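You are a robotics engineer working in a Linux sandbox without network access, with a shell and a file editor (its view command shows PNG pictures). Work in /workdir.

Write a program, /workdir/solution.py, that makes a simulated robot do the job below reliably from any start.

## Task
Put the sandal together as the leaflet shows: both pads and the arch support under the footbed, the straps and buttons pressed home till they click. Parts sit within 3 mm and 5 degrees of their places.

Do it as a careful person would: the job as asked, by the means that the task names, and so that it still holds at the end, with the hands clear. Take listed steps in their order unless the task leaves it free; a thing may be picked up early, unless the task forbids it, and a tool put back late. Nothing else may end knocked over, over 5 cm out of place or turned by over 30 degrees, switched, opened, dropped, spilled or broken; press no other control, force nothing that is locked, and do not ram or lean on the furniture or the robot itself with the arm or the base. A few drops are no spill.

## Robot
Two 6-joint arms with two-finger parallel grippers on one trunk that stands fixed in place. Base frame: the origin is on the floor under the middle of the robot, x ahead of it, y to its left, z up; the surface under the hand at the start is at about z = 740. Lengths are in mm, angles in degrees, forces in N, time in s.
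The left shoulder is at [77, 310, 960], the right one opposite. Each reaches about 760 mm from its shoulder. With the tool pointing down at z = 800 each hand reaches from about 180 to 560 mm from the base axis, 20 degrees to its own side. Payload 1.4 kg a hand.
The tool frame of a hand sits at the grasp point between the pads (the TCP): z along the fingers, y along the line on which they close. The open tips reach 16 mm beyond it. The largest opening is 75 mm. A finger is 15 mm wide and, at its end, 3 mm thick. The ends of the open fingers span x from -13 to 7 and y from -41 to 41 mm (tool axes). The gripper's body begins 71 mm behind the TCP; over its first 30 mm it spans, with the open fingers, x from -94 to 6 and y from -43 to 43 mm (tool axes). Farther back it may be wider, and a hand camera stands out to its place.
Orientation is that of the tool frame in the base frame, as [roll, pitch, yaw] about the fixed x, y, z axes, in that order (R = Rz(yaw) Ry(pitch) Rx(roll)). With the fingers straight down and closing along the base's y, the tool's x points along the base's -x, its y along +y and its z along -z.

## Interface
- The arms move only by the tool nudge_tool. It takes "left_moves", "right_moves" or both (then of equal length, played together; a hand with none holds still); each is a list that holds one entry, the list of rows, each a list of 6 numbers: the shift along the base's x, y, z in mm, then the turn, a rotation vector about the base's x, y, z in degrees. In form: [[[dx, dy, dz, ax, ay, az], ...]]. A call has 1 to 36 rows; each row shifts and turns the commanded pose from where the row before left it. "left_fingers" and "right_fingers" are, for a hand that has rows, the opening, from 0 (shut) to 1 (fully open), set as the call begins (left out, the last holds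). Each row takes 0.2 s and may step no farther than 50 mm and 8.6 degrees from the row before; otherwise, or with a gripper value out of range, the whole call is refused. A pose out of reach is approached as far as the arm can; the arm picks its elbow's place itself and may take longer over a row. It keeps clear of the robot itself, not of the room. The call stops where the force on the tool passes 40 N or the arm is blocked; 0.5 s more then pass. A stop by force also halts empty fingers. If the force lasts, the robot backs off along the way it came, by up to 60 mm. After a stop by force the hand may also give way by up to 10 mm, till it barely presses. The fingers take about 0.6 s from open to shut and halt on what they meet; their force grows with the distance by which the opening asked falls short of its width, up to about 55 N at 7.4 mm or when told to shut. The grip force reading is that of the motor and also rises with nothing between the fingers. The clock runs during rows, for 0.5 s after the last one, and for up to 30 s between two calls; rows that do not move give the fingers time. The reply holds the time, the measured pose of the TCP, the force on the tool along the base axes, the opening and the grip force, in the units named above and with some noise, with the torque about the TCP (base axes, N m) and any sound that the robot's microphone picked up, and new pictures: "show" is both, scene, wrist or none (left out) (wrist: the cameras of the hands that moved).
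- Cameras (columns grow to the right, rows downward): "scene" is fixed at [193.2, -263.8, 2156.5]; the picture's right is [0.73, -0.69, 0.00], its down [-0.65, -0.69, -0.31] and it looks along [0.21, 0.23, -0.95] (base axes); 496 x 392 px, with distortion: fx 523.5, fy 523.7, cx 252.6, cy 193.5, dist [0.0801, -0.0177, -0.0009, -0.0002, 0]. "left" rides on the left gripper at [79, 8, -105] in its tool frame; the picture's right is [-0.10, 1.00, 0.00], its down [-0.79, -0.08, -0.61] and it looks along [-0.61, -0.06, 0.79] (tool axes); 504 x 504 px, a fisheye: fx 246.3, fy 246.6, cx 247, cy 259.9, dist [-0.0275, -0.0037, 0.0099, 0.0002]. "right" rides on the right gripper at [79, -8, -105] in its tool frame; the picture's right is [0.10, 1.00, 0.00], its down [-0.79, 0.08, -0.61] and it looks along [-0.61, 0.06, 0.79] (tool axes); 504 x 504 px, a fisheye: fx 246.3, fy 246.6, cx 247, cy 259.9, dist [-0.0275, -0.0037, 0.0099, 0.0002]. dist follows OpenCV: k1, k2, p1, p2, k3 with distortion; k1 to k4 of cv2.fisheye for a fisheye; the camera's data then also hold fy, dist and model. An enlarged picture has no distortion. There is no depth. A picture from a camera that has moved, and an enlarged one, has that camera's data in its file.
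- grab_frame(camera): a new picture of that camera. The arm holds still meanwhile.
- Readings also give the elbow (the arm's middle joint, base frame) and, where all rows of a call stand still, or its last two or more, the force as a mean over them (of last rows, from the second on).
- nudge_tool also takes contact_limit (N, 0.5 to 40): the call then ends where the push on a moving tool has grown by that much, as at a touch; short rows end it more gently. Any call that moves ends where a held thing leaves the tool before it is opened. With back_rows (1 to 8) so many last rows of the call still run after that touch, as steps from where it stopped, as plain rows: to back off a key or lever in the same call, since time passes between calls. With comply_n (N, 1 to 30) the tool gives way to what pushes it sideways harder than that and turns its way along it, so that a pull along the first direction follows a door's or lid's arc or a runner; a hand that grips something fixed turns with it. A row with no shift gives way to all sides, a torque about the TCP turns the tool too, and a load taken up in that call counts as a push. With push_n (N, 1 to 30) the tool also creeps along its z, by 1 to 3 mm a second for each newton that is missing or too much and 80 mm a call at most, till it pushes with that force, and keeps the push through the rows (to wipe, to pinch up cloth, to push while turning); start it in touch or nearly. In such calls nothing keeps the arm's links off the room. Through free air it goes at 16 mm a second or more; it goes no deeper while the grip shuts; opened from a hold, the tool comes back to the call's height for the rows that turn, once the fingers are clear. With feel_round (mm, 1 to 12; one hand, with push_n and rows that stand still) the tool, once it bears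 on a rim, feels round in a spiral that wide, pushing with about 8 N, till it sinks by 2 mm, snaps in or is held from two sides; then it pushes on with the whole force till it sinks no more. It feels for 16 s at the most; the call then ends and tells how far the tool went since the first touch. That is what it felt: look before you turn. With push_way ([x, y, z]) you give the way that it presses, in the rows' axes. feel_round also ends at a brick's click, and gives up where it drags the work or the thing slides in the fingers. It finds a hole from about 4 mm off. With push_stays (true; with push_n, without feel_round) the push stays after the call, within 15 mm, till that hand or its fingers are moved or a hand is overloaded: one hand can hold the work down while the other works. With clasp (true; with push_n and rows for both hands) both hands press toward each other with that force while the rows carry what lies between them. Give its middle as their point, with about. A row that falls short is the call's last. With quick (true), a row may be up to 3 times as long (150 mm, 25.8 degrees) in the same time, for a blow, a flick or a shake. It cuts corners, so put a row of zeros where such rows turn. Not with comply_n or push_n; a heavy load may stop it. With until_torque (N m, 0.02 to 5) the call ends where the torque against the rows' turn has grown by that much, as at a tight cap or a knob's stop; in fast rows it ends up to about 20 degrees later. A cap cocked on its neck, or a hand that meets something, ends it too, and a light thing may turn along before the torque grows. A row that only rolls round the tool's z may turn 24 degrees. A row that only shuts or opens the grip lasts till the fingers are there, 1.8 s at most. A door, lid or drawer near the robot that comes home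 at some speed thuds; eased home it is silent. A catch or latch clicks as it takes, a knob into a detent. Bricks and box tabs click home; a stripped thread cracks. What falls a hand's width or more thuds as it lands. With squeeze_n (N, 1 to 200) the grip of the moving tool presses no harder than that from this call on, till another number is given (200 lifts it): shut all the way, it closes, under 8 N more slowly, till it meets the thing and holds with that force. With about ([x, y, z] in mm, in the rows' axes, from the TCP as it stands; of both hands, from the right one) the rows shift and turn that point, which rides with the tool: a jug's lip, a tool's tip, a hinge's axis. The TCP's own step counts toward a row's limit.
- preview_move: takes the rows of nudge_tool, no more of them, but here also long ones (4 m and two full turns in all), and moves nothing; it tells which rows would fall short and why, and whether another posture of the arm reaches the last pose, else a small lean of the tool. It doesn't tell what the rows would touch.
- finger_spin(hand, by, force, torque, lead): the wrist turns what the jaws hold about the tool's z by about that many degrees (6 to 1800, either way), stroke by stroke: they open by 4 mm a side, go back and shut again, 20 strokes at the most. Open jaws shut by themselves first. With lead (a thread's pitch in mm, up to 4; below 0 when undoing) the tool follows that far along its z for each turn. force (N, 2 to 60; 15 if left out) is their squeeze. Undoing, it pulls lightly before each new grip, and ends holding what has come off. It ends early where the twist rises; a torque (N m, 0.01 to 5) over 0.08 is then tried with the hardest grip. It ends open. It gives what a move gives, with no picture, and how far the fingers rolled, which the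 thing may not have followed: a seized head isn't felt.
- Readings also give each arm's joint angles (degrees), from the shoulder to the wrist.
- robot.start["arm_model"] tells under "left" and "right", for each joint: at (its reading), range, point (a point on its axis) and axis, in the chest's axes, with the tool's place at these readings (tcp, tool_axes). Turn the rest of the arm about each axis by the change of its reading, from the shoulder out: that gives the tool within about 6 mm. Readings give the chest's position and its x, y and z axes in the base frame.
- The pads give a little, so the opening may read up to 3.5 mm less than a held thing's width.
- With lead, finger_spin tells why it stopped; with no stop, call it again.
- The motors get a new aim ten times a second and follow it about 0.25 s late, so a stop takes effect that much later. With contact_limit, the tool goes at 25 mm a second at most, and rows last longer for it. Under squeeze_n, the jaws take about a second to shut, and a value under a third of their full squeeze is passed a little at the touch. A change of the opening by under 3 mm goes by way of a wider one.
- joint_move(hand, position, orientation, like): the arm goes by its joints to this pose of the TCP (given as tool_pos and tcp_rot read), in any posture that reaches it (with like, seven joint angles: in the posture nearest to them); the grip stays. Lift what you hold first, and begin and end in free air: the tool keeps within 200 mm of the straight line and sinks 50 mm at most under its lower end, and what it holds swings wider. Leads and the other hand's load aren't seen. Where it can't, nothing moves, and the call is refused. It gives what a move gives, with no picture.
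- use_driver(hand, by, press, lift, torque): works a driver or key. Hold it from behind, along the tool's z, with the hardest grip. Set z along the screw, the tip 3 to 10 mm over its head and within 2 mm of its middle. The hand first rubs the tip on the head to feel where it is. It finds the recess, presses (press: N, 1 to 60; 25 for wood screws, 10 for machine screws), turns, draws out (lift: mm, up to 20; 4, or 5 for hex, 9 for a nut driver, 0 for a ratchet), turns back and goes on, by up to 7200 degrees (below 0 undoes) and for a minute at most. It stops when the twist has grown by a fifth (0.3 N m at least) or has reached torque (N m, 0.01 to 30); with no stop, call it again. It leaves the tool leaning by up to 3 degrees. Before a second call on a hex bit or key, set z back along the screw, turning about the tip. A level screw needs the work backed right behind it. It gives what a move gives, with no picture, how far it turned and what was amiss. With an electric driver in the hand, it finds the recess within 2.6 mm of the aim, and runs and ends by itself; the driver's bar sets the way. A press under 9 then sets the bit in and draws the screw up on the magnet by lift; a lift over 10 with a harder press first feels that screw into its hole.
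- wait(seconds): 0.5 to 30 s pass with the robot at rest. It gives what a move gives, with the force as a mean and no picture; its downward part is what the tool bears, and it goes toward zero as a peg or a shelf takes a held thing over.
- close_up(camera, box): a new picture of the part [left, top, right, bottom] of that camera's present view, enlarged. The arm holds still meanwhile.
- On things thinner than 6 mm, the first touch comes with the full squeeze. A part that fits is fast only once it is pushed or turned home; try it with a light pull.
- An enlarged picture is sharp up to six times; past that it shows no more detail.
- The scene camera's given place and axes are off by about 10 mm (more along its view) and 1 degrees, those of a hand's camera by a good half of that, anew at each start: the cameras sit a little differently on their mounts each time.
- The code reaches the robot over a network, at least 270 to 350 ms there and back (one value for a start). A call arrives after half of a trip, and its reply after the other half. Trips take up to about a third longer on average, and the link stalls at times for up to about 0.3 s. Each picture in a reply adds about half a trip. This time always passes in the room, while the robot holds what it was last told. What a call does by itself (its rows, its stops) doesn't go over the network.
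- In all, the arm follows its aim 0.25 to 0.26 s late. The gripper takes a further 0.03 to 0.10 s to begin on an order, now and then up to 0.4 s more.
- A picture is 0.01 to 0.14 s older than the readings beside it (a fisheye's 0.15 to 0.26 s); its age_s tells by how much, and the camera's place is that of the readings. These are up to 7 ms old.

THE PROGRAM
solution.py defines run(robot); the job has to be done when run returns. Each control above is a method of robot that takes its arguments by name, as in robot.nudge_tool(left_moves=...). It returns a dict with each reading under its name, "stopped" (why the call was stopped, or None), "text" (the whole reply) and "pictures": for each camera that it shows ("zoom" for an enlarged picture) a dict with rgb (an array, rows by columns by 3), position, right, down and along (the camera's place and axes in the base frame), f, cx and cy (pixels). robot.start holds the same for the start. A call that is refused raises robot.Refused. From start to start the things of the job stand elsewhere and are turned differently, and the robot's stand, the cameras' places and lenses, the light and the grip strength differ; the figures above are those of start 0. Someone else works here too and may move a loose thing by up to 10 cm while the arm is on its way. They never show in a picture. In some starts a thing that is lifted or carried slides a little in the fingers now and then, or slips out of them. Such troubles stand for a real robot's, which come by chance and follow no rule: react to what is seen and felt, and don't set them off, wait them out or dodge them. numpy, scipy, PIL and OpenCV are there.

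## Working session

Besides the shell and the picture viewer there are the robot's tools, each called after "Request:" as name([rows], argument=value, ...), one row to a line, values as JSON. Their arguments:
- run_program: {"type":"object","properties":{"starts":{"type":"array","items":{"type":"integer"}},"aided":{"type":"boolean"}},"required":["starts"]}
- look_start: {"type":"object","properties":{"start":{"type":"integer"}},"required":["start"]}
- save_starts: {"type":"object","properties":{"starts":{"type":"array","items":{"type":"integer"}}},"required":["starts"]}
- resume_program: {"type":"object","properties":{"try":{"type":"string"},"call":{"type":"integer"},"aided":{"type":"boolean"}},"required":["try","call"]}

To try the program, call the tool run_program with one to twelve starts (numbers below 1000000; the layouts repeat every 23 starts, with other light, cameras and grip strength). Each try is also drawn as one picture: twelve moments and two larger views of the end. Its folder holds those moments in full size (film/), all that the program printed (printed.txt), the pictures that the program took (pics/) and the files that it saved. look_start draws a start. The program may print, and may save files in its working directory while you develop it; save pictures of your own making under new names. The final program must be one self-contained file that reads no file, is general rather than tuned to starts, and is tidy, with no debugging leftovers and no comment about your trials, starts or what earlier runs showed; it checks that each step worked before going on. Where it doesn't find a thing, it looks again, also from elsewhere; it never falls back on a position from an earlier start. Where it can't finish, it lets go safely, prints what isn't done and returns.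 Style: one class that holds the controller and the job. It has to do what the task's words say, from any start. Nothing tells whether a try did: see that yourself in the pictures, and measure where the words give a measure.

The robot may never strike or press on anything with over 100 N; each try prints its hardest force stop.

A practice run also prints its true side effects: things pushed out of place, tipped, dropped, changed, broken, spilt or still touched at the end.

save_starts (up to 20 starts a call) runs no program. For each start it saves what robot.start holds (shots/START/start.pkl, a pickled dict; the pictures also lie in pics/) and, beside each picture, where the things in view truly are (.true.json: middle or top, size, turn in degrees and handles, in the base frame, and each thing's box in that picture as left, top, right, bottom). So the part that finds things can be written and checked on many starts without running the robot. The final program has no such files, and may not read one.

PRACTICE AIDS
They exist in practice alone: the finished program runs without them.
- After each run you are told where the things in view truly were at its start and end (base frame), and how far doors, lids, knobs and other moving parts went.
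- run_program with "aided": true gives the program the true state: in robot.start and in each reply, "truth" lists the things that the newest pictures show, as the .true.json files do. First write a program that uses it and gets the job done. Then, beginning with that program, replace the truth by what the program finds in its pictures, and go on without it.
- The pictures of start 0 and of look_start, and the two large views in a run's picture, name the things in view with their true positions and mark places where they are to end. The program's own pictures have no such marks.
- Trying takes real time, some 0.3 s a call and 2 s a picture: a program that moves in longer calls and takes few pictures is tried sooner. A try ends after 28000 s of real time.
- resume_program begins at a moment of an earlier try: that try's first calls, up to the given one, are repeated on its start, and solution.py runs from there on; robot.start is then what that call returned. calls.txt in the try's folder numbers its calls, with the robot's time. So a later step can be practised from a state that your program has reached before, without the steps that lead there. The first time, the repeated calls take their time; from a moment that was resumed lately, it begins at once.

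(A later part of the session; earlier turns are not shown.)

```bash
cd /workdir && cat src/50_vision.py
```

```text
# ---------------------------------------------------------------- fitting shapes to pictures

def edge_rows(shape, T, view, reach, count):
    """The distances (pixels) from a shape's outline to the picture's edges, and how a step of T changes them."""
    seen = inv(view.pose) @ T
    outline = contour(shape, seen, view, count)
    if len(outline.u) < 4:
        return np.zeros((0, 6)), np.zeros(0), np.zeros(0), np.zeros(0)
    points = apply(seen, outline.P)
    pixels = np.clip(reach * view.cam["f"] / np.median(np.linalg.norm(points, axis=1)), 2, 40)
    offset, clear = find_edges(view, outline, round(pixels))
    slope = np.stack([((project(view.cam, points + 0.01 * a) - outline.u) * outline.n).sum(1) / 0.01
                      for a in np.eye(3)], 1) @ view.pose[:3, :3].T
    lever = outline.P @ T[:3, :3].T
    return np.c_[slope, np.radians(np.cross(lever, slope))], offset, clear, np.full(len(clear), pixels)


def robust_step(J, offset, clear, pixels, stiffness, prior):
    """The step that best meets edge rows and a prior step; its information, and which rows it meets."""
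    step = np.zeros(len(prior))
    for _ in range(4):
        weight = clear / (1 + ((offset - J @ step) / np.maximum(0.5, pixels / 4)) ** 2) / np.maximum(1.5, pixels / 3) ** 2
        information = J.T @ (J * weight[:, None])
        step = np.linalg.solve(information + np.diag(stiffness), J.T @ (weight * offset) + stiffness * prior)
    return step, information, (np.abs(offset - J @ step) < np.maximum(0.8, pixels / 4)) * np.minimum(1, 2 * clear)


def fit(shape, T, views, reaches, spread, count=240, slack=0.01, drift=0.0):
    """Moves a shape from T onto the edges of the views.

    Edges are sought within each of the reaches (mm) in turn. spread tells how far T may be off,
    and slack how far each view. Gives the pose, what the edges tell about it (an information
    matrix), and the share and the number of outline points that lie on an edge.
    """
    start, drift = T, np.zeros((len(views), 3)) + drift
    stiffness = 1 / np.square(np.r_[np.repeat(spread, 6 // len(spread)), np.full(drift.size, slack)])
    for reach in reaches:
        rows = [edge_rows(shape, shift(d) @ T, view, reach, count) for view, d in zip(views, drift)]
        J, *edges = map(np.concatenate, zip(*rows))
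        J = np.c_[J, block_diag(*(row[0][:, :3] for row in rows))]
        step, information, hits = robust_step(J, *edges, stiffness, np.r_[gap(start, T), -drift.ravel()])
        T, drift = moved(T, step[:6]), drift + step[6:].reshape(-1, 3)
    return Record(pose=T, information=information[:6, :6], share=hits.sum() / max(len(hits), 20), hits=hits.sum(), drift=drift)


# ---------------------------------------------------------------- finding things by their colour

# Each colour's range of log brightness, log red over green and log green over blue, against the table's grey.
COLOURS = {
    "green": ((-0.9, 0.3), (-0.8, -0.17), (0.08, 0.6)), "black": ((-2.5, -0.65), (-0.1, 0.12), (-0.2, 0.1)),
    "white": ((0.35, 1.5), (-0.06, 0.1), (-0.06, 0.12)), "tan": ((-0.4, 0.5), (0.18, 0.36), (0.3, 0.52)),
    "orange": ((-0.8, 0.5), (0.5, 0.9), (0.5, 1.3)), "yellow": ((-0.9, 0.7), (0.08, 0.3), (0.7, 2)),
    "brass": ((-1.2, 0.5), (0.1, 0.45), (0.6, 2)), "red": ((-1.2, 0.3), (0.65, 1.6), (-0.1, 0.3)),
    "blue": ((-1.2, 0.4), (-1, -0.1), (-1, -0.25))}


def likeness(view, colour):
    """How much each pixel looks like a colour (0 to 1)."""
    if colour not in view.likeness:
        logs = np.log((view.rgb + np.float32(3)) / np.float32(view.grey + 3))
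        features = logs @ np.float32([BRIGHT, (1, -1, 0), (0, 1, -1)]).T
        low, high = np.float32(COLOURS[colour]).T
        slack = np.float32([0.3, 0.1, 0.12]) + 0.15 * np.abs(np.clip(0, low, high)) * np.float32([0, 1, 1])
        outside = (features - np.clip(features, low, high)) / slack
        view.likeness = {colour: np.clip(1 - np.sqrt(outside ** 2 @ np.ones(3, np.float32)), 0, 1)}
    return view.likeness[colour]


def plan_view(views, colour, corner, cell, size):
    """The likeness to a colour of a level grid of places from a corner on, as a mean over the views that see them."""
    coarse = np.array(size) // 4 + 1
    x, y = np.meshgrid(*((np.arange(n) * 4 + 1.5) * cell for n in coarse), indexing="ij")
    places = np.c_[x.ravel(), y.ravel(), np.zeros(x.size)] + corner
    total, weight = np.float32(0), np.float32(0.4)
    for view in views:
        pixels = np.float32(project(view.cam, apply(inv(view.pose), places))).reshape(*coarse, 2)
        pixels = cv2.resize(pixels, None, fx=4, fy=4)[:size[0], :size[1]]
        free = cv2.remap(view.unexplained, pixels, None, cv2.INTER_NEAREST)
        total, weight = total + free * sample(likeness(view, colour), pixels), weight + free
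    return total / weight


def explain(views, part):
    """Takes the pixels that show a part out of all further searches."""
    for view in views:
        col, row = np.clip(project(view.cam, apply(inv(view.pose) @ part.pose, part.skin)), 0, 503).astype(int).T
        cover = np.zeros_like(view.mask)
        cover[row, col] = 1
        view.unexplained[(cv2.dilate(cover, np.ones((7, 7))) > 0) & (likeness(view, part.colour) > 0.1)] = 0


def centring(part, T, view):
    """The shift across the line of sight that brings a small part onto the nearest patch of its colour."""
    middle = apply(inv(view.pose) @ T, part.middle)
    pixel, radius = project(view.cam, middle)[0], part.radius * view.cam["f"] / norm(middle)
    spots = np.argwhere((likeness(view, part.colour) > 0.5) & (view.mask == 0))[:, ::-1]
    for _ in range(6):
        near = spots[np.linalg.norm(spots - pixel, axis=1) < 1.2 * radius]
        pixel = near.mean(0) if len(near) else pixel
    return view.pose[:3, :3] @ (rays(view.cam, pixel)[0] * norm(middle) - middle)


def fit_closely(part, T, views, any_way=False):
    """Fits a part to enlarged views. With any_way, a small part may also lie on its side or its back."""
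    small, starts = part.radius < 30, [T]
    drift = np.array([centring(part, T, view) for view in views]) if small else 0.0
    if small and any_way:
        tilts = [0, 180] + [40, 90, 140] * 6 if len(part.rests) > 1 else [0] + [25] * 6
        turns = about(Z, np.arange(len(tilts)) * 60.0 // 3) @ about(Y, np.array(tilts, float))
        starts = shift(apply(T, part.middle)) @ turns @ shift(-part.middle)
    reaches = (3, 2, 2, 1.5, 1, 0.7) if small else (8, 6, 4, 3, 2, 1.5, 1, 0.7)
    fits = [fit(part.shape, start, views, reaches, (8, 20), 140, 3, drift) for start in starts]
    return max(fits, key=lambda found: found.share)


def nearest(views, point, count):
    """The views that show a point from nearest by."""
    def distance(view):
        seen = apply(inv(view.pose), point)
        col, row = np.clip(project(view.cam, seen)[0], 0, 503).astype(int)
        return norm(seen) + (0 if view.unexplained[row, col] else 1000)
    return sorted(views, key=distance)[:count]


def postures(part, count):
    """The ways in which a part may lie at the origin, in count steps round the vertical."""
    yaws = about(Z, np.arange(count) * 360 / count)
    return np.array([yaw @ rest for rest in part.rests
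                     for yaw in (yaws if abs(rest[2, 2]) < 0.5 else yaws[:max(1, count // len(part.folds))])])


def guesses(views, colour, marks, poses, low, high, count, surround=40, heights=None):
    """Where between the corners low and high, in one of the poses, marks best stand out in a colour.

    Places under a map of heights do not count.
    """
    radius = np.linalg.norm(marks - marks.mean(0), axis=1).max()
    cell = np.clip(radius / 10, 4, 10)
    points = np.round(apply(poses, marks) / cell).astype(int)
    reach = np.abs(points[..., :2]).max() + 3
    size = np.ceil((np.array(high) - low) / cell).astype(int) + 1
    corner = np.array(low) - reach * cell
    floor = 0 if heights is None else heights[cells(np.moveaxis(np.indices(size + 2 * reach), 0, -1) * cell + corner)]
    field = {}
    for k in np.unique(points[..., 2]):
        layer = plan_view(views, colour, [*corner, TABLE + k * cell], cell, size + 2 * reach)
        layer -= cv2.GaussianBlur(layer, (0, 0), min(8 + 0.6 * radius, surround) / cell)
        field[k] = np.where(TABLE + k * cell + 12 > floor, layer, -0.1)
    top, best = np.full(size, -1.0), np.zeros(size, int)
    for n, cloud in enumerate(points + [reach, reach, 0]):
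        score = sum(field[k][i:i + size[0], j:j + size[1]] for i, j, k in cloud) / len(marks)
        best[score > top] = n
        top = np.maximum(top, score)
    out = []
    for _ in range(count):
        i, j = np.unravel_index(top.argmax(), top.shape)
        out.append((top[i, j], shift(np.r_[low + np.array([i, j]) * cell, TABLE]) @ poses[best[i, j]]))
        cv2.circle(top, (int(j), int(i)), int(min(radius + 5, 2 * surround) / cell), -1, -1)
    return out
```

```bash
cd /workdir && sed -n 1,420p src/70_job.py
```

```text
# ---------------------------------------------------------------- the job

# Where the right hand looks at the table from (x, y, z, pitch, yaw, lean); the left hand mirrors them.
LOOKOUTS = [(240, -300, 1010, 3, 0, 0), (290, -310, 1000, 0, -70, 12), (350, -330, 1000, 5, 80, -32),
            (490, -320, 1090, 38, 60, -15), (460, -310, 1060, 30, 0, 0), (520, -110, 1090, 35, -60, 0),
            (300, -110, 1010, 8, 15, 0), (310, -240, 900, -8, -15, 0)]
APPROACH = 35.0  # from how far back a hand comes to a part, or with it to its place
REGRIP = 14.0  # the cost of setting a part down on its way
PULL = 11.0  # a sole that costs more to grip is first drawn nearer
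RISES = [(0, 0), (50, 0), (110, 20), (190, 60)]  # up and toward the shoulder, at either end of a way


class SandalJob:
    def __init__(self, robot):
        self.robot = robot
        self.readings = robot.start
        self.arms = [self.make_arm(hand, side) for hand, side in zip(HANDS, (1, -1))]
        self.outsole = make_outsole()
        self.steps = make_steps()
        self.footbed = self.steps[3]
        self.boards = [make_board(), make_board()]
        self.leaflet = make_leaflet()
        self.parts = [self.outsole] + self.steps
        self.sockets = np.zeros(MAP_SIZE, bool)
        self.chest = np.array(robot.start["chest position"])
        self.anchors, self.sightings = [], []
        self.heard = ""

    def make_arm(self, hand, side):
        start = self.robot.start
        pivots = start["arm_model"][hand]["point"]
        arm = Record(hand=hand, side=side, base=shift(np.add(start["chest position"], [*pivots[0][:2], pivots[1][2]])),
                     errors=USUAL_ERRORS.copy(), lag=np.zeros(6), sag=np.zeros(6), samples=0, parked=False,
                     held=None, grip=None, span=0.0, lens=start["pictures"][hand], grey=np.full(3, 110, np.float32))
        arm.goal = self.joints(arm)
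        arm.mount = frame(CAMERA_AT * [1, side, 1], *(inv(self.read_tool(arm)) @ camera_pose(arm.lens))[:3, :3].T)
        return arm

    # ------------------------------------------------------------ readings and motion

    def read_tool(self, arm):
        roll, pitch, yaw = self.readings[f"{arm.hand}_tcp_rot"]
        return shift(self.readings[f"{arm.hand}_tool_pos"]) @ about(Z, yaw) @ about(Y, pitch) @ about(X, roll)

    def joints(self, arm):
        return joints_at(inv(arm.base) @ self.read_tool(arm))

    def width(self, arm):
        return self.readings[f"{arm.hand}_gripper_width"]

    def tool(self, arm, q=None):
        """Where the tool truly is, now or at these joint readings."""
        return true_tool(arm.base, self.joints(arm) if q is None else q, arm.errors)

    def joints_for(self, arm, pose, exact=True):
        """The joint readings at which the tool truly has this pose."""
        q = joints_at(inv(moved(arm.base, arm.errors[12:18])) @ pose @ shift(-arm.errors[18:]))
        return q - (deflection(q - arm.errors[:6], arm.errors) if exact else arm.errors[:6])

    def call(self, control, **arguments):
        reply = getattr(self.robot, control)(**arguments)
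        self.heard += reply.get("heard") or ""
        return reply

    def nudge(self, arm, rows, opening=None, **options):
        """Plays rows of any number. A stop or the loss of the held part is a setback."""
        if opening is not None:
            options[f"{arm.hand}_fingers"] = float(np.clip(opening / FULL_OPENING, 0, 1))
        for first in range(0, len(rows), 36):
            options[f"{arm.hand}_moves"] = [np.round(rows[first:first + 36], 4).tolist()]
            self.readings = self.call("nudge_tool", **options)
            if arm.held and self.width(arm) < arm.span / 2:
                part, arm.held = arm.held, None
                raise RuntimeError(f"the {part.name} has slipped out of the {arm.hand} hand")
            if self.readings["stopped"]:
                raise RuntimeError(self.readings["stopped"])

    def start_afresh(self, arm):
        """Counts further moves from where the hand is, wherever its command lies."""
        arm.goal, arm.sag, arm.samples = self.joints(arm), np.zeros(6), 0

    def drive(self, arm, path, opening=None):
        """Plays joint readings, one a row. The command leads each joint by its sag and by its friction."""
        commands = [arm.goal + arm.sag + arm.lag]
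        for q in path:
            arm.lag = np.where(np.abs(q - arm.goal) > 0.04, np.sign(q - arm.goal) * FRICTION, arm.lag)
            arm.goal = q
            commands.append(q + arm.sag + arm.lag)
        poses = chain(commands)[:, 6]
        rows = gap(poses[1:], poses[:-1])
        parts = np.int32(np.maximum(np.linalg.norm(rows[:, :3], axis=1) / 49, np.linalg.norm(rows[:, 3:], axis=1) / 8.5)) + 1
        self.nudge(arm, np.repeat(rows / parts[:, None], parts, 0), opening)

    def glide(self, arm, pose, pace=10.0):
        """Goes along a straight line, by pace in each row."""
        start = self.tool(arm, arm.goal)
        step = gap(pose, start)
        rows = int(max(norm(step[:3]) / pace, norm(step[3:]) / 4)) + 1
        self.drive(arm, self.joints_for(arm, moved(start, np.outer(np.arange(1, rows + 1) / rows, step))))

    def close_in(self, arm, pose, way=-Z):
        """Comes to a pose as if moving along way, and learns how far the joints sag there.

        Every joint takes a run-up, so that its friction is known.
        """
        q = self.joints_for(arm, pose)
        run_up = np.where(self.joints_for(arm, shift(way) @ pose) < q, -RUN_UP, RUN_UP)
        self.drive(arm, [q - run_up, q - run_up / 2, q])
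        arm.samples = min(arm.samples + 1, 4)
        short = (arm.goal - self.joints(arm)) / arm.samples
        arm.sag, arm.goal = arm.sag + short, arm.goal - short

    def press(self, arm, force, rows):
        """Lets the hand creep straight down for so many rows, or back, till it pushes with this force."""
        before = self.joints(arm)
        self.nudge(arm, np.zeros((rows, 6)), push_n=force, push_way=[0, 0, -1])
        arm.goal = arm.goal + self.joints(arm) - before

    def set_fingers(self, arm, opening):
        self.nudge(arm, np.zeros((3, 6)), opening)

    def joint_path(self, arm, stations):
        """Joint readings from here through the stations, one for each row."""
        path = [arm.goal]
        for q in stations:
            poses = chain(np.linspace(path[-1], q, 21))[:, 6]
            steps = gap(poses[1:], poses[:-1])
            rows = 20 * max(np.linalg.norm(steps[:, :3], axis=1).max() / 40, np.linalg.norm(steps[:, 3:], axis=1).max() / 7)
            path += list(np.linspace(path[-1], q, int(rows) + 2)[1:])
        return np.array(path[1:])

    def lifted(self, arm, q, up, back):
        tool = self.tool(arm, q)
        inward = unit((arm.base - tool)[:3, 3] * [1, 1, 0])
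        return np.clip(self.joints_for(arm, shift(Z * up + inward * back) @ tool), LOW + 1, HIGH - 1) if up else q

    def route(self, arm, goal):
        """Stations of a short way to the joint readings goal that keeps clear of everything."""
        start, room = self.joints(arm), self.room(arm)
        points = HAND + OPENS * FULL_OPENING * 0.6
        if arm.held:
            points = np.vstack([points, apply(inv(arm.grip), arm.held.skin[:100])])
        firsts, lasts = ([self.lifted(arm, q, *rise) for rise in RISES] for q in (start, goal))
        routes = np.array([[start, a, b, c, goal] for a in firsts for c in lasts
                           for b in ((a + c) / 2, self.lookout(arm, 0), np.r_[(a + c)[0] / 2, self.lookout(arm, 0)[1:]])])
        tools = self.tool(arm, np.linspace(routes[:, :-1], routes[:, 1:], 10, axis=2))
        steps = gap(tools[:, :, 1:], tools[:, :, :-1])
        length = np.linalg.norm(steps * [1, 1, 1, 2, 2, 2], axis=-1)
        lack = MARGINS[-1] - clearance(room, apply(tools[:, :, 1:], points)).min(-1)
        return routes[(length * (1 + (np.minimum(lack, 70) / 16) ** 4)).sum((1, 2)).argmin(), 1:]

    def travel(self, arm, goal, opening=None):
        """Takes a hand to the joint readings goal, the other one waiting out of its way."""
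        for other in self.arms:
            if other is not arm and not other.parked:
                self.park(other)
        self.follow_route(arm, goal, opening)

    def follow_route(self, arm, goal, opening=None):
        arm.parked = False
        self.start_afresh(arm)
        self.drive(arm, [*self.joint_path(arm, self.route(arm, goal)), goal], opening)

    def park(self, arm):
        self.follow_route(arm, self.lookout(arm, 0))
        arm.parked = True

    def lookout(self, arm, k):
        x, y, z, pitch, yaw, lean = LOOKOUTS[k]
        return self.joints_for(arm, shift((x, -y * arm.side, z)) @ about(Y, -pitch) @ down(-yaw * arm.side, lean))

    # ------------------------------------------------------------ free space

    def standing(self, without=()):
        """The parts whose places are known and that no hand holds."""
        away = [part.name for part in (*without, *(arm.held for arm in self.arms)) if part]
        return [part for part in self.parts
                if part.pose is not None and part.name not in away and not (part.seated and self.outsole.name in away)]

    def table_top(self):
        """The cells that are surely on the table: those between the things that lie on it."""
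        return area(np.vstack([apply(thing.pose, thing.skin[:400]) for thing in self.boards + self.standing()]))

    def leaflet_heights(self):
        top = self.leaflet.shape.V.max(0)
        x, y = np.moveaxis((np.moveaxis(np.indices(MAP_SIZE), 0, -1) * CELL + MAP_CORNER - self.leaflet.pose[:2, 3]) @ self.leaflet.pose[:2, :2], -1, 0)
        return np.float32(TABLE + np.clip(x / top[0], 0, 1) * top[2] * (np.abs(y) < top[1] + 3))

    def ground(self):
        """The heights of all that stays in place. Far from the known table there may be walls."""
        heights = np.full(MAP_SIZE, TABLE, np.float32)
        if self.leaflet.pose is not None:
            shoulders = area(np.array([(0, -330), (0, 330), (200, 330), (200, -330)]))
            known = area(np.argwhere(self.table_top() | shoulders)[::20] * CELL + MAP_CORNER)
            heights += np.maximum(0, distance_to(known) - 70) ** 2 / 25
            for board in self.boards:
                heights[area(apply(board.pose, board.shape.V))] = BOARD_TOP
            heights[self.sockets] = SOCKET_TOP
            heights = np.maximum(heights, self.leaflet_heights())
        heights[area(self.chest + box(*CHEST, 1000))] = self.chest[2] + CHEST[1, 2]
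        return heights

    def heights(self, without=()):
        heights = self.ground()
        for part in self.standing(without):
            on_map(heights, apply(part.pose, part.skin))
        return heights

    def room(self, arm, without=()):
        """What a hand has to keep clear of, the other hand in its waiting place included."""
        heights = self.heights(without)
        other = self.arms[arm is self.arms[0]]
        heights[area(apply(self.tool(other, self.lookout(other, 0)), HAND))] = 1300
        return swell(heights)

    def settled(self, part, T):
        """A measured pose, raised or lowered till the part rests on what is under it."""
        points = apply(T, part.skin)
        under = cv2.erode(self.heights([part]), np.ones((5, 5)))
        return raised(T, np.clip((under[cells(points)] - points[:, 2]).max(), -10, 6))

    def vantage(self, part, earlier=()):
        """A hand and its joint readings for a good look at a part, from elsewhere than the earlier views."""
        best, point = (np.inf, None, None), apply(part.pose, part.middle)
        pitch, yaw, distance = (a.ravel() for a in np.meshgrid([-20, 0, 15, 30, 45], range(-90, 91, 30), [0, 50, 110, 200]))
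        distance = distance + max(210, 2.2 * part.radius)
        for arm in self.arms:
            turns = about(Z, heading(point - arm.base[:3, 3])) @ about(Y, -pitch) @ about(Z, yaw) @ down()
            poses = shift(point) @ turns @ shift(-apply(arm.mount, np.outer(distance, (0, -0.3, 0.95))))
            q = self.joints_for(arm, poses)
            toward = unit((poses @ arm.mount)[:, :3, 3] - point)
            room = self.room(arm, [part])
            free = clearance(room, apply(poses, HAND + OPENS * FULL_OPENING)).min(-1)
            sight = clearance(room, point + toward[:, None] * np.outer(distance, np.linspace(0.12, 0.9, 25))[..., None]).min(-1)
            cost = strain(q) + (44 - free) ** 2 / 100 + 10 * np.clip(1 - sight / 12, 0, 2) + distance / 50 + 10 * (1 - toward[:, 2]) + arm.parked
            for view in earlier:
                cost += 8 * np.exp(-(np.linalg.norm(toward - unit(view.pose[:3, 3] - point), axis=1) / 0.6) ** 2)
            if cost.min() < best[0] and not arm.held:
                best = (cost.min(), arm, q[cost.argmin()])
        return best[1:]

    # ------------------------------------------------------------ pictures

    def view(self, arm, cam):
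        """A hand camera's picture, with the joint readings and the opening that belong to it."""
        view = make_view(cam, self.tool(arm) @ arm.mount)
        view.arm, view.q, view.width = arm, self.joints(arm), self.width(arm)
        view.mask = self.robot_mask(view)
        view.grey, view.likeness, view.unexplained = arm.grey, {}, 1 - view.mask
        return view

    def robot_mask(self, view):
        """Where the robot itself, or the rim of the lens, fills a view."""
        to_camera = inv(view.pose)
        clouds = [apply(inv(view.arm.mount), piece) for piece in hand_pieces(view.width)[2:-1]]
        edges = np.linspace(*CHEST[:, 1], 12)
        clouds += [apply(to_camera, self.chest + box((CHEST[0, 0], a, CHEST[0, 2]), (CHEST[1, 0], b, CHEST[1, 2]), 40))
                   for a, b in zip(edges, edges[1:])]
        for arm in self.arms:
            frames = arm.base @ chain(self.joints(arm))
            clouds += [apply(to_camera, middle + ball(ARM_RADIUS)) for middle in arm_balls(frames)[:10 if arm is view.arm else 12]]
            if arm is not view.arm:
                clouds += [apply(to_camera @ frames[6], piece) for piece in hand_pieces(self.width(arm))]
        clouds += [apply(inv(view.arm.mount), piece) for piece in hand_pieces(view.width)[:2]]
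        mask = cv2.dilate(np.uint8(cv2.blur(view.rgb.max(2), (5, 5)) < 7), np.ones((13, 13)))
        for cloud in clouds:
            cloud = cloud[unit(cloud)[:, 2] > 0.2]
            if len(cloud) > 2:
                cv2.fillConvexPoly(mask, cv2.convexHull(np.int32(np.round(project(view.cam, cloud)))), 1)
        return cv2.dilate(mask, np.ones((5, 5)))

    def picture(self, arm):
        return self.view(arm, self.call("grab_frame", camera=arm.hand)["pictures"][arm.hand])

    def close_up(self, arm, points):
        """An enlarged picture round points that are given in the camera's axes."""
        pixels = np.clip(project(arm.lens, points), 0, 503)
        half = np.clip(np.ptp(pixels, axis=0).max() / 2 + 6, 42, 125)
        middle = np.clip((pixels.min(0) + pixels.max(0)) / 2, half, 503 - half)
        frame_box = [int(v) for v in (*(middle - half), *(middle + half))]
        return self.view(arm, self.call("close_up", camera=arm.hand, box=frame_box)["pictures"]["zoom"])

    def look_at(self, arm, points):
        """A picture that shows these points, enlarged if they allow it."""
        points = apply(inv(self.tool(arm) @ arm.mount), points)
        return self.close_up(arm, points) if np.ptp(project(arm.lens, points), axis=0).max() < 300 else self.picture(arm)

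    # ------------------------------------------------------------ calibration

    def fit_mount(self, arm, views):
        """Finds how the camera sits on the hand from pictures of the fingers."""
        nominal = arm.mount
        for reach in 6, 6, 5, 4, 3, 2, 1.5, 1, 0.6:
            rows = [edge_rows(finger_shape(view.width), np.eye(4), make_view(view.cam, arm.mount), reach, 200) for view in views]
            J, offset, clear, pixels = map(np.concatenate, zip(*rows))
            J = -np.c_[J[:, :3], J[:, 3:] - np.radians(np.cross(arm.mount[:3, 3], J[:, :3]))]
            step, _, _ = robust_step(J, offset, clear, pixels, np.repeat([0.3, 10], 3), gap(nominal, arm.mount))
            arm.mount = moved(arm.mount, step)

    def sight(self, view, anchor, found):
        """Notes where a view shows a thing that lies flat, the anchor with this number."""
        floor = np.diag(np.repeat([0.5, 0.15], 3) ** 2)
        noise = np.linalg.inv(found.information + 1e-5 * np.eye(6)) + floor
        self.sightings.append(Record(arm=view.arm, q=view.q, anchor=anchor, root=np.linalg.inv(np.linalg.cholesky(noise)),
                                     seen=view.arm.mount @ inv(view.pose) @ found.pose))

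    def calibrate(self):
        """Fits the errors of both arms, and the places of the anchors, to all sightings."""
        if not self.sightings:
            return
        hand = np.array([HANDS.index(sighting.arm.hand) for sighting in self.sightings])
        base = np.array([arm.base for arm in self.arms])[hand]
        q, anchor, root, seen = (np.array([getattr(s, key) for s in self.sightings]) for key in ("q", "anchor", "root", "seen"))
        n = len(USUAL_ERRORS)

        def unpack(x):
            steps = np.zeros((len(self.anchors), 6))
            steps[:, [0, 1, 5]] = x[2 * n:].reshape(-1, 3) * [100, 100, 30]
            return USUAL_ERRORS + x[:2 * n].reshape(2, n) * ERROR_SPREAD, moved(np.array(self.anchors), steps)

        def misfit(x):
            errors, anchors = unpack(x)
            off = np.einsum("nij,nj->ni", root, gap(true_tool(base, q, errors[hand]) @ seen, anchors[anchor]))
            return np.r_[x, (off / (1 + (off ** 2).sum(1, keepdims=True) / 20) ** 0.35).ravel()]

        first = [(arm.errors - USUAL_ERRORS) / ERROR_SPREAD for arm in self.arms] + [np.zeros(3 * len(self.anchors))]
        errors, anchors = unpack(least_squares(misfit, np.concatenate(first), ftol=1e-4, max_nfev=15).x)
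        self.anchors = list(anchors)
        for arm, values in zip(self.arms, errors):
            arm.errors = values

    def find_boards(self, views):
        """Finds both boards and calibrates the arms by them."""
        board = self.boards[0]
        poses = raised(postures(board, 48), BOARD_TOP - TABLE)
        self.anchors = [T for _, T in guesses(views, "green", board.skin[:90], poses, (50, -700), (750, 600), 2, 100)]
        for reaches in (30, 30, 20, 12, 6), (12, 6, 3), (4, 2, 1):
            self.sightings = []
            for view in views:
                view.pose = self.tool(view.arm, view.q) @ view.arm.mount
                for k, T in enumerate(self.anchors):
                    found = fit(board.shape, T, [view], reaches, (reaches[0], reaches[0] / 6))
                    if found.share > 0.45 and found.hits > 40:
                        self.sight(view, k, found)
            self.calibrate()
        for view in views:
            view.pose = self.tool(view.arm, view.q) @ view.arm.mount
        for board, T in zip(self.boards, self.anchors):
            board.pose = T

    def measure_grey(self, views):
        """Takes the table's grey, as each hand camera shows it, from between and round the boards."""
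        a, b = (board.pose for board in self.boards)
        rim = np.c_[np.vstack([oblong(300, 300, 20), circle(205)]), np.zeros(56)]
        places = np.vstack([apply(a, rim), apply(b, rim), apply(shift((a + b)[:3, 3] / 2), rim * 0.6)])
        for arm in self.arms:
            colours = []
            for view in (view for view in views if view.arm is arm):
                col, row = np.clip(project(view.cam, apply(inv(view.pose), places)), 0, 503).astype(int).T
                colours.append(view.rgb[row, col][view.mask[row, col] == 0])
            colours = np.vstack(colours) + 3.0
            tints = np.log(colours / colours.mean(1, keepdims=True))
            arm.grey = np.median(colours[np.linalg.norm(tints - np.median(tints, 0), axis=1) < 0.08], 0) - 3
        for view in views:
            view.grey, view.likeness = view.arm.grey, {}

    # ------------------------------------------------------------ finding the parts

    def look_round(self, calibrating=False):
        """Pictures of the whole table from the lookouts of both hands."""
        views = []
        for arm in self.arms:
            own = []
            for k in range(len(LOOKOUTS)):
                self.travel(arm, self.lookout(arm, k), FULL_OPENING)
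                own.append(self.picture(arm))
            if calibrating:
                fingers = [self.close_up(arm, apply(inv(arm.mount), finger_rings(FULL_OPENING)[:, :6].reshape(-1, 3)))]
                self.travel(arm, self.lookout(arm, 0), 20)
                fingers.append(self.close_up(arm, apply(inv(arm.mount), finger_rings(20)[:, :7].reshape(-1, 3))))
                self.fit_mount(arm, own[-3:] + fingers)
            views += own
        return views

    def find_leaflet(self, views):
        right, left = sorted((board.pose[:3, 3] for board in self.boards), key=lambda middle: middle[1])
        facing = heading(left - right) - 90
        middle = ((left + right) / 2 + about(Z, facing)[:3, 0] * 200)[:2]
        (_, T), = guesses(views, "white", self.leaflet.border, about(Z, facing + np.arange(-45, 46, 3.0)), middle - 300, middle + 300, 1)
        self.leaflet.pose = fit(self.leaflet.shape, T, views, (20, 12, 6, 4), (30, 30, 5, 0.3, 1, 10), 80).pose

    def find_part(self, part, views):
        """The pose in which a part best meets what is still unexplained in the views."""
        middles = np.array([board.pose[:2, 3] for board in self.boards])
        poses = raised(postures(part, 48) if part.radius > 30 else part.rests[:1], CAVITY_FLOOR if part.seated else 4)
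        options = guesses(views, part.colour, part.skin[:90], poses, middles.min(0) - 280, middles.max(0) + 280, 14,
                          heights=self.leaflet_heights())
        best = -np.inf, options[0][1]
        for score, T in options:
            if np.sqrt(max(score, 0)) * 0.85 > best[0]:
                found = fit(part.shape, T, nearest(views, T[:3, 3], 7), (10, 7, 5, 3, 2), (8, 10), 60, 1)
                doubts = sum(norm(apply(found.pose, part.middle) - place) < 25 for place in part.missed)
                best = max(best, (np.sqrt(max(score, 0)) * found.share * 0.6 ** doubts, found.pose), key=lambda option: option[0])
        self.note("find", part, Record(score=best[0], at=best[1][:3, 3].round()))
        return best[1]

    def find_parts(self, views):
        """Finds the outsole, by the footbed where that covers it, and then all loose parts."""
        explain(views, self.leaflet)
        mark = self.footbed if self.footbed.seated else self.outsole
        self.put(self.outsole, self.find_part(mark, views) @ inv(mark.seat))
        for part in sorted(self.parts, key=lambda part: (not part.seated, -part.radius)):
            if not part.seated and part is not self.outsole:
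                part.pose = self.find_part(part, views)
            explain(views, part)

    def find_sockets(self, views):
        boards = np.logical_or(*(area(apply(board.pose, board.shape.V)) for board in self.boards))
        self.sockets = boards & (plan_view(views, "tan", [*MAP_CORNER, SOCKET_TOP], CELL, MAP_SIZE) > 0.4)
```

```bash
cd /workdir && sed -n 421,825p src/70_job.py
```

```text
    def survey(self):
        views = self.look_round(True)
        self.find_boards(views)
        self.measure_grey(views)
        self.find_leaflet(views)
        self.find_parts(views)
        self.find_sockets(views)

    def inspect(self, part):
        views = []
        for _ in range(2):
            arm, q = self.vantage(part, views)
            self.travel(arm, q, FULL_OPENING)
            views.append(self.close_up(arm, apply(inv(self.tool(arm) @ arm.mount), apply(part.pose, part.middle) + ball(part.radius + 10))))
        return views

    def locate(self, part):
        """Measures where a loose part lies now, or the outsole with what is seated in it."""
        found = fit_closely(self.whole(part), part.pose, self.inspect(part), True)
        self.note("locate", part, found)
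        if found.share < 0.4:
            part.missed.append(apply(part.pose, part.middle))
            raise RuntimeError(f"the {part.name} is not where it was seen")
        self.put(part, self.settled(part, found.pose))

    def put(self, part, pose):
        """Notes a part's pose, and so those of all that is seated in it."""
        part.pose = pose
        for other in self.steps:
            if other.seated:
                other.pose = self.outsole.pose @ other.seat

    def whole(self, part):
        """A part as it shows: the outsole with what is seated in it."""
        shown = [other for other in self.steps[3 * self.footbed.seated:] if other.seated and part is self.outsole]
        return Record(**{**vars(part), "shape": joined([part.shape] + [placed(other.seat, other.top) for other in shown])})

    def note(self, *things):
        pass

    # ------------------------------------------------------------ planning

    def efforts(self, part, poses, arm, grips, openings, room=None):
        """What it costs a hand to hold a part in each of the poses, by each grip, turned by each symmetry."""
        local = part.folds[None] @ grips[:, None]
        costs = np.full((len(poses), *local.shape[:2]), np.inf)
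        lowest = (poses[:, 2, :] @ (local @ np.c_[HAND[::9], np.ones(len(HAND[::9]))].T)).min(-1)
        at = np.nonzero(np.moveaxis(lowest, -1, 0) > TABLE)
        tools, openings = poses[at[0]] @ local[at[1:]], np.minimum(openings[at[1]], FULL_OPENING)
        cost = np.zeros(len(tools))
        stages = tools, tools @ shift(-APPROACH * Z), raised(tools, APPROACH * 0.7)
        for stage in stages:
            ok = cost < np.inf
            cost[ok] += strain(self.joints_for(arm, stage[ok], exact=len(tools) < 20000)) / 2 if ok.any() else 0
        for stage in stages[:2] if room is not None else ():
            ok = cost < np.inf
            cost[ok] += crowding(room, stage[ok], openings[ok])
        costs[at] = cost
        return costs

    def resting(self, part, spots, count, heights):
        """The poses at these spots in which a part lies level on the table or a board, with room round it."""
        poses = postures(part, count)
        outlines = apply(poses, part.skin[:150]) * [1, 1, 0]
        kernel = np.ones((11, 11))
        high, low = cv2.dilate(heights, kernel), cv2.erode(np.where(self.table_top(), heights, 0), kernel)
        under = cells(spots[:, None, None] + outlines)
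        top = high[under].max(-1)
        spot, posture = np.nonzero((top - low[under].min(-1) < 1) & (top < BOARD_TOP + 1))
        return shift(spots[spot] * [1, 1, 0] + np.outer(top[spot, posture], Z)) @ poses[posture]

    def stopovers(self, part, reserved=None):
        """Poses for setting a part down: near each hand and between both, away from other things."""
        heights = self.heights([part])
        if reserved is not None:
            heights[reserved] = 1000
        spots = np.argwhere(self.table_top()[::8, ::8]) * 8 * CELL + MAP_CORNER
        poses = self.resting(part, np.c_[spots, np.zeros(len(spots))], 12, heights)
        middles = apply(poses, part.middle)[:, :2].round()
        spare = distance_to(heights > BOARD_TOP + 1)[cells(middles)] - part.radius
        reach = [np.abs(np.linalg.norm(middles - arm.base[:2, 3], axis=1) - 350) for arm in self.arms]
        taken = np.zeros(len(poses), bool)
        for cost in *reach, np.maximum(*reach):
            cost = cost + 1.5 * np.maximum(0, 70 - spare)
            for _ in range(3 if len(poses) else 0):
                distance = np.linalg.norm(middles - middles[cost.argmin()], axis=1)
                taken |= distance < 2
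                cost = np.where(distance < 45, np.inf, cost)
        return poses[taken]

    def prospects(self, part, goals, costs, seating, reserved=None):
        """Where a held part may go, what the rest of its way costs from there, and so from each grip of each hand."""
        places = np.concatenate([goals, self.stopovers(part, reserved)])
        rooms = [self.room(arm, [part]) for arm in self.arms]
        efforts = np.stack([self.efforts(part, places, arm, part.grips, part.widths + LEEWAY, room).min(-1) for arm, room in zip(self.arms, rooms)], 1)
        at_goals, at_stops = efforts[:len(goals)], efforts[len(goals):]
        onward = (at_goals + costs[:, None, None]).min(0, initial=np.inf) + seating
        for _ in range(3):
            rest = (at_stops + onward).min((1, 2)) + REGRIP
            onward = np.minimum(onward, (at_stops + rest[:, None, None]).min(0, initial=np.inf))
        ways = part.ways
        picks = np.array([self.efforts(part, part.pose[None], arm, ways.poses, ways.openings, room)[0] for arm, room in zip(self.arms, rooms)])
        return Record(places=places, rest=np.r_[costs, rest], goals=len(goals), picks=picks + (onward[:, ways.grip] + ways.costs)[..., None],
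                      ease=(picks + ways.costs[:, None]).min())

    def best_pull(self, part):
        """The cheapest way to draw a sole within reach: its cost, the hand, the hook and the sole's shift."""
        best, heights = (np.inf, None, None, None), self.heights([part])
        fixed, points = self.ground(), apply(part.pose, part.skin[:400])
        for arm in self.arms:
            room, inward = self.room(arm, [part]), unit((arm.base - part.pose)[:3, 3] * [1, 1, 0])
            hooks = part.hooks.poses[part.hooks.ways @ part.pose[:3, :3].T @ inward > 0.5]
            broadside = part.pose[:3, 1] * np.sign(part.pose[:3, 1] @ inward)
            for way in [apply(about(Z, a), unit(broadside * [1, 1, 0])) * d for a in (-20, 0, 20) for d in (45, 70, 100) if len(hooks)]:
                swept = cells(points + np.linspace(0, 1, 11)[:, None, None] * way)
                bumps = [(layer[swept] > np.maximum(layer[swept][0], points[:, 2].min()) + 4).mean() for layer in (fixed, heights)]
                end = shift(way) @ part.pose
                costs = self.efforts(part, np.array([part.pose, end]), arm, hooks, np.zeros(len(hooks)), room).sum(0)[:, 0]
                picks = self.efforts(part, end[None], arm, part.ways.poses, part.ways.openings, room)[0, :, 0] + part.ways.costs
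                cost = costs.min() + min(picks.min(), 40) + 1000 * bumps[0] + 300 * bumps[1] + norm(way) / 100
                best = min(best, (cost, arm, hooks[costs.argmin()], way), key=lambda option: option[0])
        return best

    def work_places(self):
        """Poses for the outsole, the present one first; what the steps cost at each, and how near each part lies."""
        spots = np.argwhere(self.table_top()[::12, ::12]) * 12 * CELL + MAP_CORNER
        reach = np.array([np.linalg.norm(spots - arm.base[:2, 3], axis=1) for arm in self.arms])
        spots = spots[(reach.max(0) < 680) & (reach.min(0) < 520)]
        poses = np.concatenate([self.outsole.pose[None], self.resting(self.outsole, np.c_[spots, np.zeros(len(spots))], 24, self.ground())])
        outlines = cells(apply(poses, self.outsole.skin[:300]))
        costs, distances = np.zeros(len(poses)), []
        for part in self.to_do():
            distance = distance_to(area(apply(part.pose, part.skin[:200])))[outlines].min(-1)
            distance[0] = max(distance[0], 12)
            costs += np.where(distance < 12, 2 * REGRIP, 0.6 * REGRIP * np.clip(1 - distance / (40 + 40 * part.clicks), 0, 1))
            distances.append(distance)
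        for part in self.to_do():
            usable = np.flatnonzero(part.seating < np.inf)[::2 if len(part.folds) < 3 else 3]
            few, grips = Record(folds=part.folds[::1 + len(part.folds) // 12]), (part.grips[usable], part.widths[usable])
            picks = np.array([self.efforts(few, part.pose[None], arm, *grips)[0].min(-1) for arm in self.arms])
            picks = np.minimum(picks - min(picks.min(), 100), REGRIP) + part.seating[usable]
            for some in np.array_split(np.flatnonzero(costs < np.inf), 1 + len(poses) // 300):
                seats = raised(poses[some] @ part.seat, part.entry)
                seating = np.stack([self.efforts(few, seats, arm, *grips).min(-1) for arm in self.arms], 1) + picks
                costs[some] += np.minimum(seating.min((1, 2)), 100)
        return poses, costs, np.array(distances).T

    # ------------------------------------------------------------ handling

    def measure_grip(self, arm, views, others=()):
        """Corrects where the held part lies in the hand. It may have slid, or lie as in one of the other grips."""
        part = arm.held
        views = [make_view(view.cam, arm.mount, mask=view.mask) for view in views]
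        shape = placed(inv(arm.grip), self.whole(part).shape)
        found = fit(shape, np.eye(4), views, (3, 2, 1.5, 1, 0.7), (1.5, 0.4, 1.5, 1.5, 3, 1.5))
        if found.share < 0.85:
            slides = moved(np.eye(4), np.vstack([np.zeros(6), np.kron([[1], [-1]], np.diag([8, 0, 8, 0, 12, 0])[::2])]))
            fits = [fit(shape, T, views, (8, 6, 4, 3, 2, 1.5, 1, 0.7), (6, 1, 6, 8, 15, 8), 140)
                    for T in (*slides, *(inv(grip) @ arm.grip for grip in others))]
            found = max([found] + [other for other in fits if other.share > found.share + 0.1], key=lambda other: other.share)
        self.note("grip", part, found)
        if found.share < 0.3:
            raise RuntimeError(f"the {part.name} does not lie in the hand as it should")
        arm.grip = inv(found.pose @ inv(arm.grip))

    def come_to(self, part, arm, tool, opening):
        """Brings the hand to the pose tool on a part; gives the part's pose as this hand saw it from near by."""
        way = (part.pose @ tool)[:3, 2]
        self.travel(arm, self.joints_for(arm, part.pose @ tool @ shift(-(APPROACH + 5) * Z)), opening)
        self.close_in(arm, part.pose @ tool @ shift(-APPROACH * Z), way)
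        view = self.look_at(arm, apply(part.pose, part.middle + 1.4 * (part.skin[:200] - part.middle)))
        starts = [part.pose] + [shift(centring(part, part.pose, view)) @ part.pose] * int(part.radius < 30)
        found = max((fit(self.whole(part).shape, T, [view], (6, 4, 3, 2, 1.5, 1, 0.7), (6, 6, 3, 1.5, 1.5, 3)) for T in starts),
                    key=lambda option: option.share)
        self.note("pregrasp", part, found)
        if found.share < 0.35:
            raise RuntimeError(f"the {part.name} is not where it was seen")
        for _ in range(2):
            self.close_in(arm, found.pose @ tool @ shift(-20 * Z), way)
        self.glide(arm, found.pose @ tool, 3.5)
        return found.pose

    def pull(self, part, arm, hook, way):
        """Draws a sole along the table with shut fingers."""
        self.come_to(part, arm, hook, 0)
        self.note("hooked", part, Record(way=way.round()))
        self.glide(arm, shift(way + 8 * unit(way)) @ self.tool(arm), 6)
        self.glide(arm, shift(-8 * unit(way)) @ self.tool(arm))
        self.glide(arm, raised(self.tool(arm), APPROACH))
        self.put(part, shift(way) @ part.pose)

    def pick(self, part, arm, k, fold):
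        """Takes a part in way number k, turned by a symmetry, and lifts it."""
        tool, opening, number = fold @ part.ways.poses[k], part.ways.openings[k], part.ways.grip[k]
        reached = inv(self.come_to(part, arm, tool, opening)) @ self.tool(arm)
        self.set_fingers(arm, 0)
        self.note("closed", part, Record(off=gap(reached, tool).round(1), opening=opening))
        if not max(part.widths[number] - 6, 1.5) < self.width(arm) < opening - 2.5:
            self.withdraw(arm, opening)
            raise RuntimeError(f"the fingers have missed the {part.name}")
        arm.held, arm.span = part, self.width(arm)
        plain = fold @ part.grips[number]
        arm.grip = plain @ shift(apply(inv(plain) @ reached, PAD_MIDDLE) * [1, 0, 1] - PAD_MIDDLE)
        self.glide(arm, raised(self.tool(arm), APPROACH))
        self.measure_grip(arm, [self.look_at(arm, apply(self.held_pose(arm), part.skin[:200]))],
                          [reached, moved(reached, gap(arm.grip, reached) / 2)])

    def held_pose(self, arm):
        return self.tool(arm) @ inv(arm.grip)

    def withdraw(self, arm, opening):
        arm.held = None
        self.set_fingers(arm, opening)
        self.glide(arm, self.tool(arm) @ shift(-APPROACH * Z), 7)

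    def let_go(self, arm):
        self.withdraw(arm, self.width(arm) + LEEWAY)

    def set_down(self, arm, pose):
        part = arm.held
        self.travel(arm, self.joints_for(arm, raised(pose, 28) @ arm.grip))
        self.close_in(arm, raised(pose, 20) @ arm.grip)
        self.measure_grip(arm, [self.look_at(arm, apply(self.held_pose(arm), part.skin[:200]))])
        self.close_in(arm, raised(pose, 10) @ arm.grip)
        self.press(arm, 6, 9)
        self.note("down", part, Record(pose=pose))
        self.put(part, self.settled(part, self.held_pose(arm)))
        self.let_go(arm)

    def aim(self, arm, work, reaches, strict=True):
        """Looks at the held part and its seat together; gives the outsole's pose as this hand sees it."""
        part, views = arm.held, [self.picture(arm)]
        if part is not self.footbed:
            points = 1.3 * (part.skin[:200] - part.middle) + part.middle
            points = np.vstack([apply(self.held_pose(arm), points), apply(work @ part.seat, points)])
            views.append(self.close_up(arm, apply(inv(views[0].pose), points)))
        self.measure_grip(arm, views)
        for view in views:
            view.blockers = [apply(inv(view.pose) @ self.held_pose(arm), part.shape.V)[part.shape.triangles]]
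        found = fit(self.whole(self.outsole).shape, work, views, reaches, (6, 6, 3, 1, 1, 3), 400)
        self.note("aim", part, found)
        if found.share < 0.35 and strict:
            raise RuntimeError("the outsole is not where it was seen")
        return found.pose

    def hover(self, arm, pose, tolerance):
        """Brings the held part to a pose, again and again till the joints happen to stop near enough."""
        feet = arm.held.skin[arm.held.skin[:, 2] < 3][:60]
        for count in range(12):
            self.close_in(arm, pose @ arm.grip)
            off = apply(self.held_pose(arm), feet) - apply(pose, feet)
            if np.linalg.norm(off[:, :2], axis=1).max() < tolerance * (1 + count / 6) and abs(off[:, 2].mean()) < 2.5:
                return

    def seat(self, arm, fold):
        """Puts the held part into its place on the outsole, and presses it home."""
        part, work = arm.held, self.outsole.pose

        def over(height):
            return raised(work @ part.seat @ fold, part.entry + height)

        self.travel(arm, self.joints_for(arm, over(26) @ arm.grip))
        self.close_in(arm, over(18) @ arm.grip)
        if part is not self.footbed:
            work = self.aim(arm, work, (8, 6, 4, 3, 2, 1.5, 1, 0.7))
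        for _ in range(5):
            self.close_in(arm, over(6) @ arm.grip)
            work = self.aim(arm, work, (6, 4, 3, 2, 1.5, 1, 0.7))
            self.hover(arm, over(4), part.tolerance)
            self.note("ready", part, Record(pose=over(-part.entry)))
            self.heard = ""
            self.press(arm, 8, 7)
            self.note("touch", part, Record(pose=over(-part.entry)))
            w=self.aim(arm, work, (4, 3, 2, 1.5, 1, 0.7), False); self.note("seen", part, Record(pose=w @ part.seat @ fold))
            home = (inv(over(0)) @ self.held_pose(arm))[2, 3] < -part.entry / 2 - (not part.clicks)
            if home and part.clicks:
                for force in 25, 30:
                    if "snap" not in self.heard:
                        self.press(arm, force, 7)
                        self.note("pushed", part, Record(pose=over(-part.entry)))
                        w=self.aim(arm, work, (4, 3, 2, 1.5, 1, 0.7), False); self.note("seen", part, Record(pose=w @ part.seat @ fold))
                self.press(arm, 8, 4)
                home = "snap" in self.heard
            if home:
                part.seated = True
                self.put(self.outsole, shift([*work[:2, 3], self.outsole.pose[2, 3]]) @ about(Z, heading(work[:3, 0])))
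                self.let_go(arm)
                return self.check(part, work, [self.look_at(arm, apply(work @ part.seat, part.middle + 1.5 * (part.skin[:200] - part.middle)))])
            self.glide(arm, raised(self.tool(arm), (over(14) @ arm.grip - self.tool(arm))[2, 3]), 5)
            arm.samples = 0
        raise RuntimeError(f"the {part.name} does not go into its place")

    def misfit(self, part, work, views):
        """How far a seated part shows from its place, at the most."""
        part.seated = False
        for view in views:
            view.blockers = [apply(inv(view.pose) @ work @ part.seat, part.top.V)[part.top.triangles]]
        work = fit(self.whole(self.outsole).shape, work, views, (4, 3, 2, 1.5, 1, 0.7), (3, 3, 3, 1, 1, 2), 400, 2)
        for view in views:
            view.blockers = []
        part.seated = True
        found = fit(part.top, work.pose @ part.seat, views, (4, 3, 2, 1.5, 1, 0.7), (3, 3, 2, 3, 3, 3), 240, 0.01, work.drift)
        off = np.linalg.norm(apply(found.pose, part.top.V) - apply(work.pose @ part.seat, part.top.V), axis=1).max()
        self.note("check", part, Record(off=off, step=gap(found.pose, work.pose @ part.seat).round(1), share=found.share, work=work.share))
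        return off if found.share > 0.35 else np.inf

    def check(self, part, work, views):
        """Makes sure that a part sits in its place; where the views leave a doubt, it looks from elsewhere."""
        limit = 6 if part.clicks else 3
        if self.misfit(part, work, views) > limit and self.misfit(part, work, self.inspect(part)) > limit:
            part.seated = False
            raise RuntimeError(f"the {part.name} does not sit in its place")

    def carry(self, arm, plan, seating):
        """Chooses among the places of a plan for the held part; gives that place's number and a symmetry."""
        part = arm.held
        efforts = self.efforts(part, plan.places, arm, arm.grip[None], np.array([arm.span + LEEWAY]), self.room(arm))[:, 0] + plan.rest[:, None]
        efforts[:plan.goals] += seating
        place, fold = np.unravel_index(efforts.argmin(), efforts.shape)
        self.note("place", part, Record(place=place, goals=plan.goals, cost=efforts.min()))
        return place, part.folds[fold]

    def bring(self, part, goals=None, costs=None, reserved=None):
        """Takes a part to one of the goals, or else into its seat. Where the grip has to change, it is set down on the way."""
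        seating = part.seating if goals is None else np.zeros(len(part.grips))
        to_seat = goals is None
        if to_seat:
            goals, costs = raised(self.outsole.pose @ part.seat, part.entry)[None], np.zeros(1)
        for _ in range(5):
            self.locate(part)
            plan = self.prospects(part, goals, costs, seating, reserved)
            hand, k, fold = np.unravel_index(plan.picks.argmin(), plan.picks.shape)
            self.note("plan", part, Record(hand=hand, k=k, cost=plan.picks.min(), ease=plan.ease, skew=part.ways.costs[k]))
            if part.hooks and (plan.ease > PULL or plan.picks.min() == np.inf):
                cost, *pull = self.best_pull(part)
                self.note("pull", part, Record(cost=cost))
                if cost < plan.ease + PULL:
                    self.pull(part, *pull)
                    continue
            if plan.picks.min() == np.inf:
                raise RuntimeError(f"no hand reaches the {part.name}")
            arm = self.arms[hand]
            self.pick(part, arm, k, part.folds[fold])
            place, fold = self.carry(arm, plan, seating[part.ways.grip[k]])
            if place < plan.goals and to_seat:
                return self.seat(arm, fold)
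            self.set_down(arm, plan.places[place] @ fold)
            if place < plan.goals:
                return None
        raise RuntimeError(f"the {part.name} does not get any nearer to its place")

    def to_do(self):
        return [part for part in self.steps if not part.seated]

    def place_outsole(self):
        """Brings the outsole to where the hands can work on it, clearing that place first."""
        for _ in range(6):
            poses, costs, distances = self.work_places()
            best = costs.argmin()
            self.note("work", self.outsole, Record(pose=poses[best], cost=costs[best], stay=costs[0]))
            if costs[0] < costs[best] + REGRIP:
                break
            if distances[best].min() < 12:
                reserved = distance_to(area(apply(poses[best], self.outsole.skin))) < 60
                part = self.to_do()[distances[best].argmin()]
                goals = self.stopovers(part, reserved)
                self.bring(part, goals, np.zeros(len(goals)), reserved)
            else:
                free = np.argsort(np.where(distances.min(1) < 12, np.inf, costs))[:60]
                self.bring(self.outsole, poses[free], costs[free])
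                break
        self.locate(self.outsole)

    def put_aside(self, arm):
        """Sets the held part down well away from the outsole, in case that has been moved."""
        part = arm.held
        places = self.stopovers(part, distance_to(area(apply(self.outsole.pose, self.outsole.skin))) < 60)
        place, fold = self.carry(arm, Record(places=places, rest=np.zeros(len(places)), goals=0), 0)
        self.set_down(arm, places[place] @ fold)

    def recover(self):
        """Frees the hands after a setback and looks for all parts anew."""
        for arm in self.arms:
            if not arm.parked:
                self.start_afresh(arm)
                self.glide(arm, raised(self.tool(arm), 20))
            if arm.held:
                self.put_aside(arm)
        self.find_parts(self.look_round())

    def assemble(self):
        self.survey()
        self.note("survey", self.outsole, Record())
        for attempt in range(4):
            try:
                if attempt:
                    self.recover()
                self.place_outsole()
                for part in self.to_do():
                    self.bring(part)
                break
            except RuntimeError as setback:
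                print(f"Setback: {setback}.")
        for arm in self.arms:
            self.park(arm)
```

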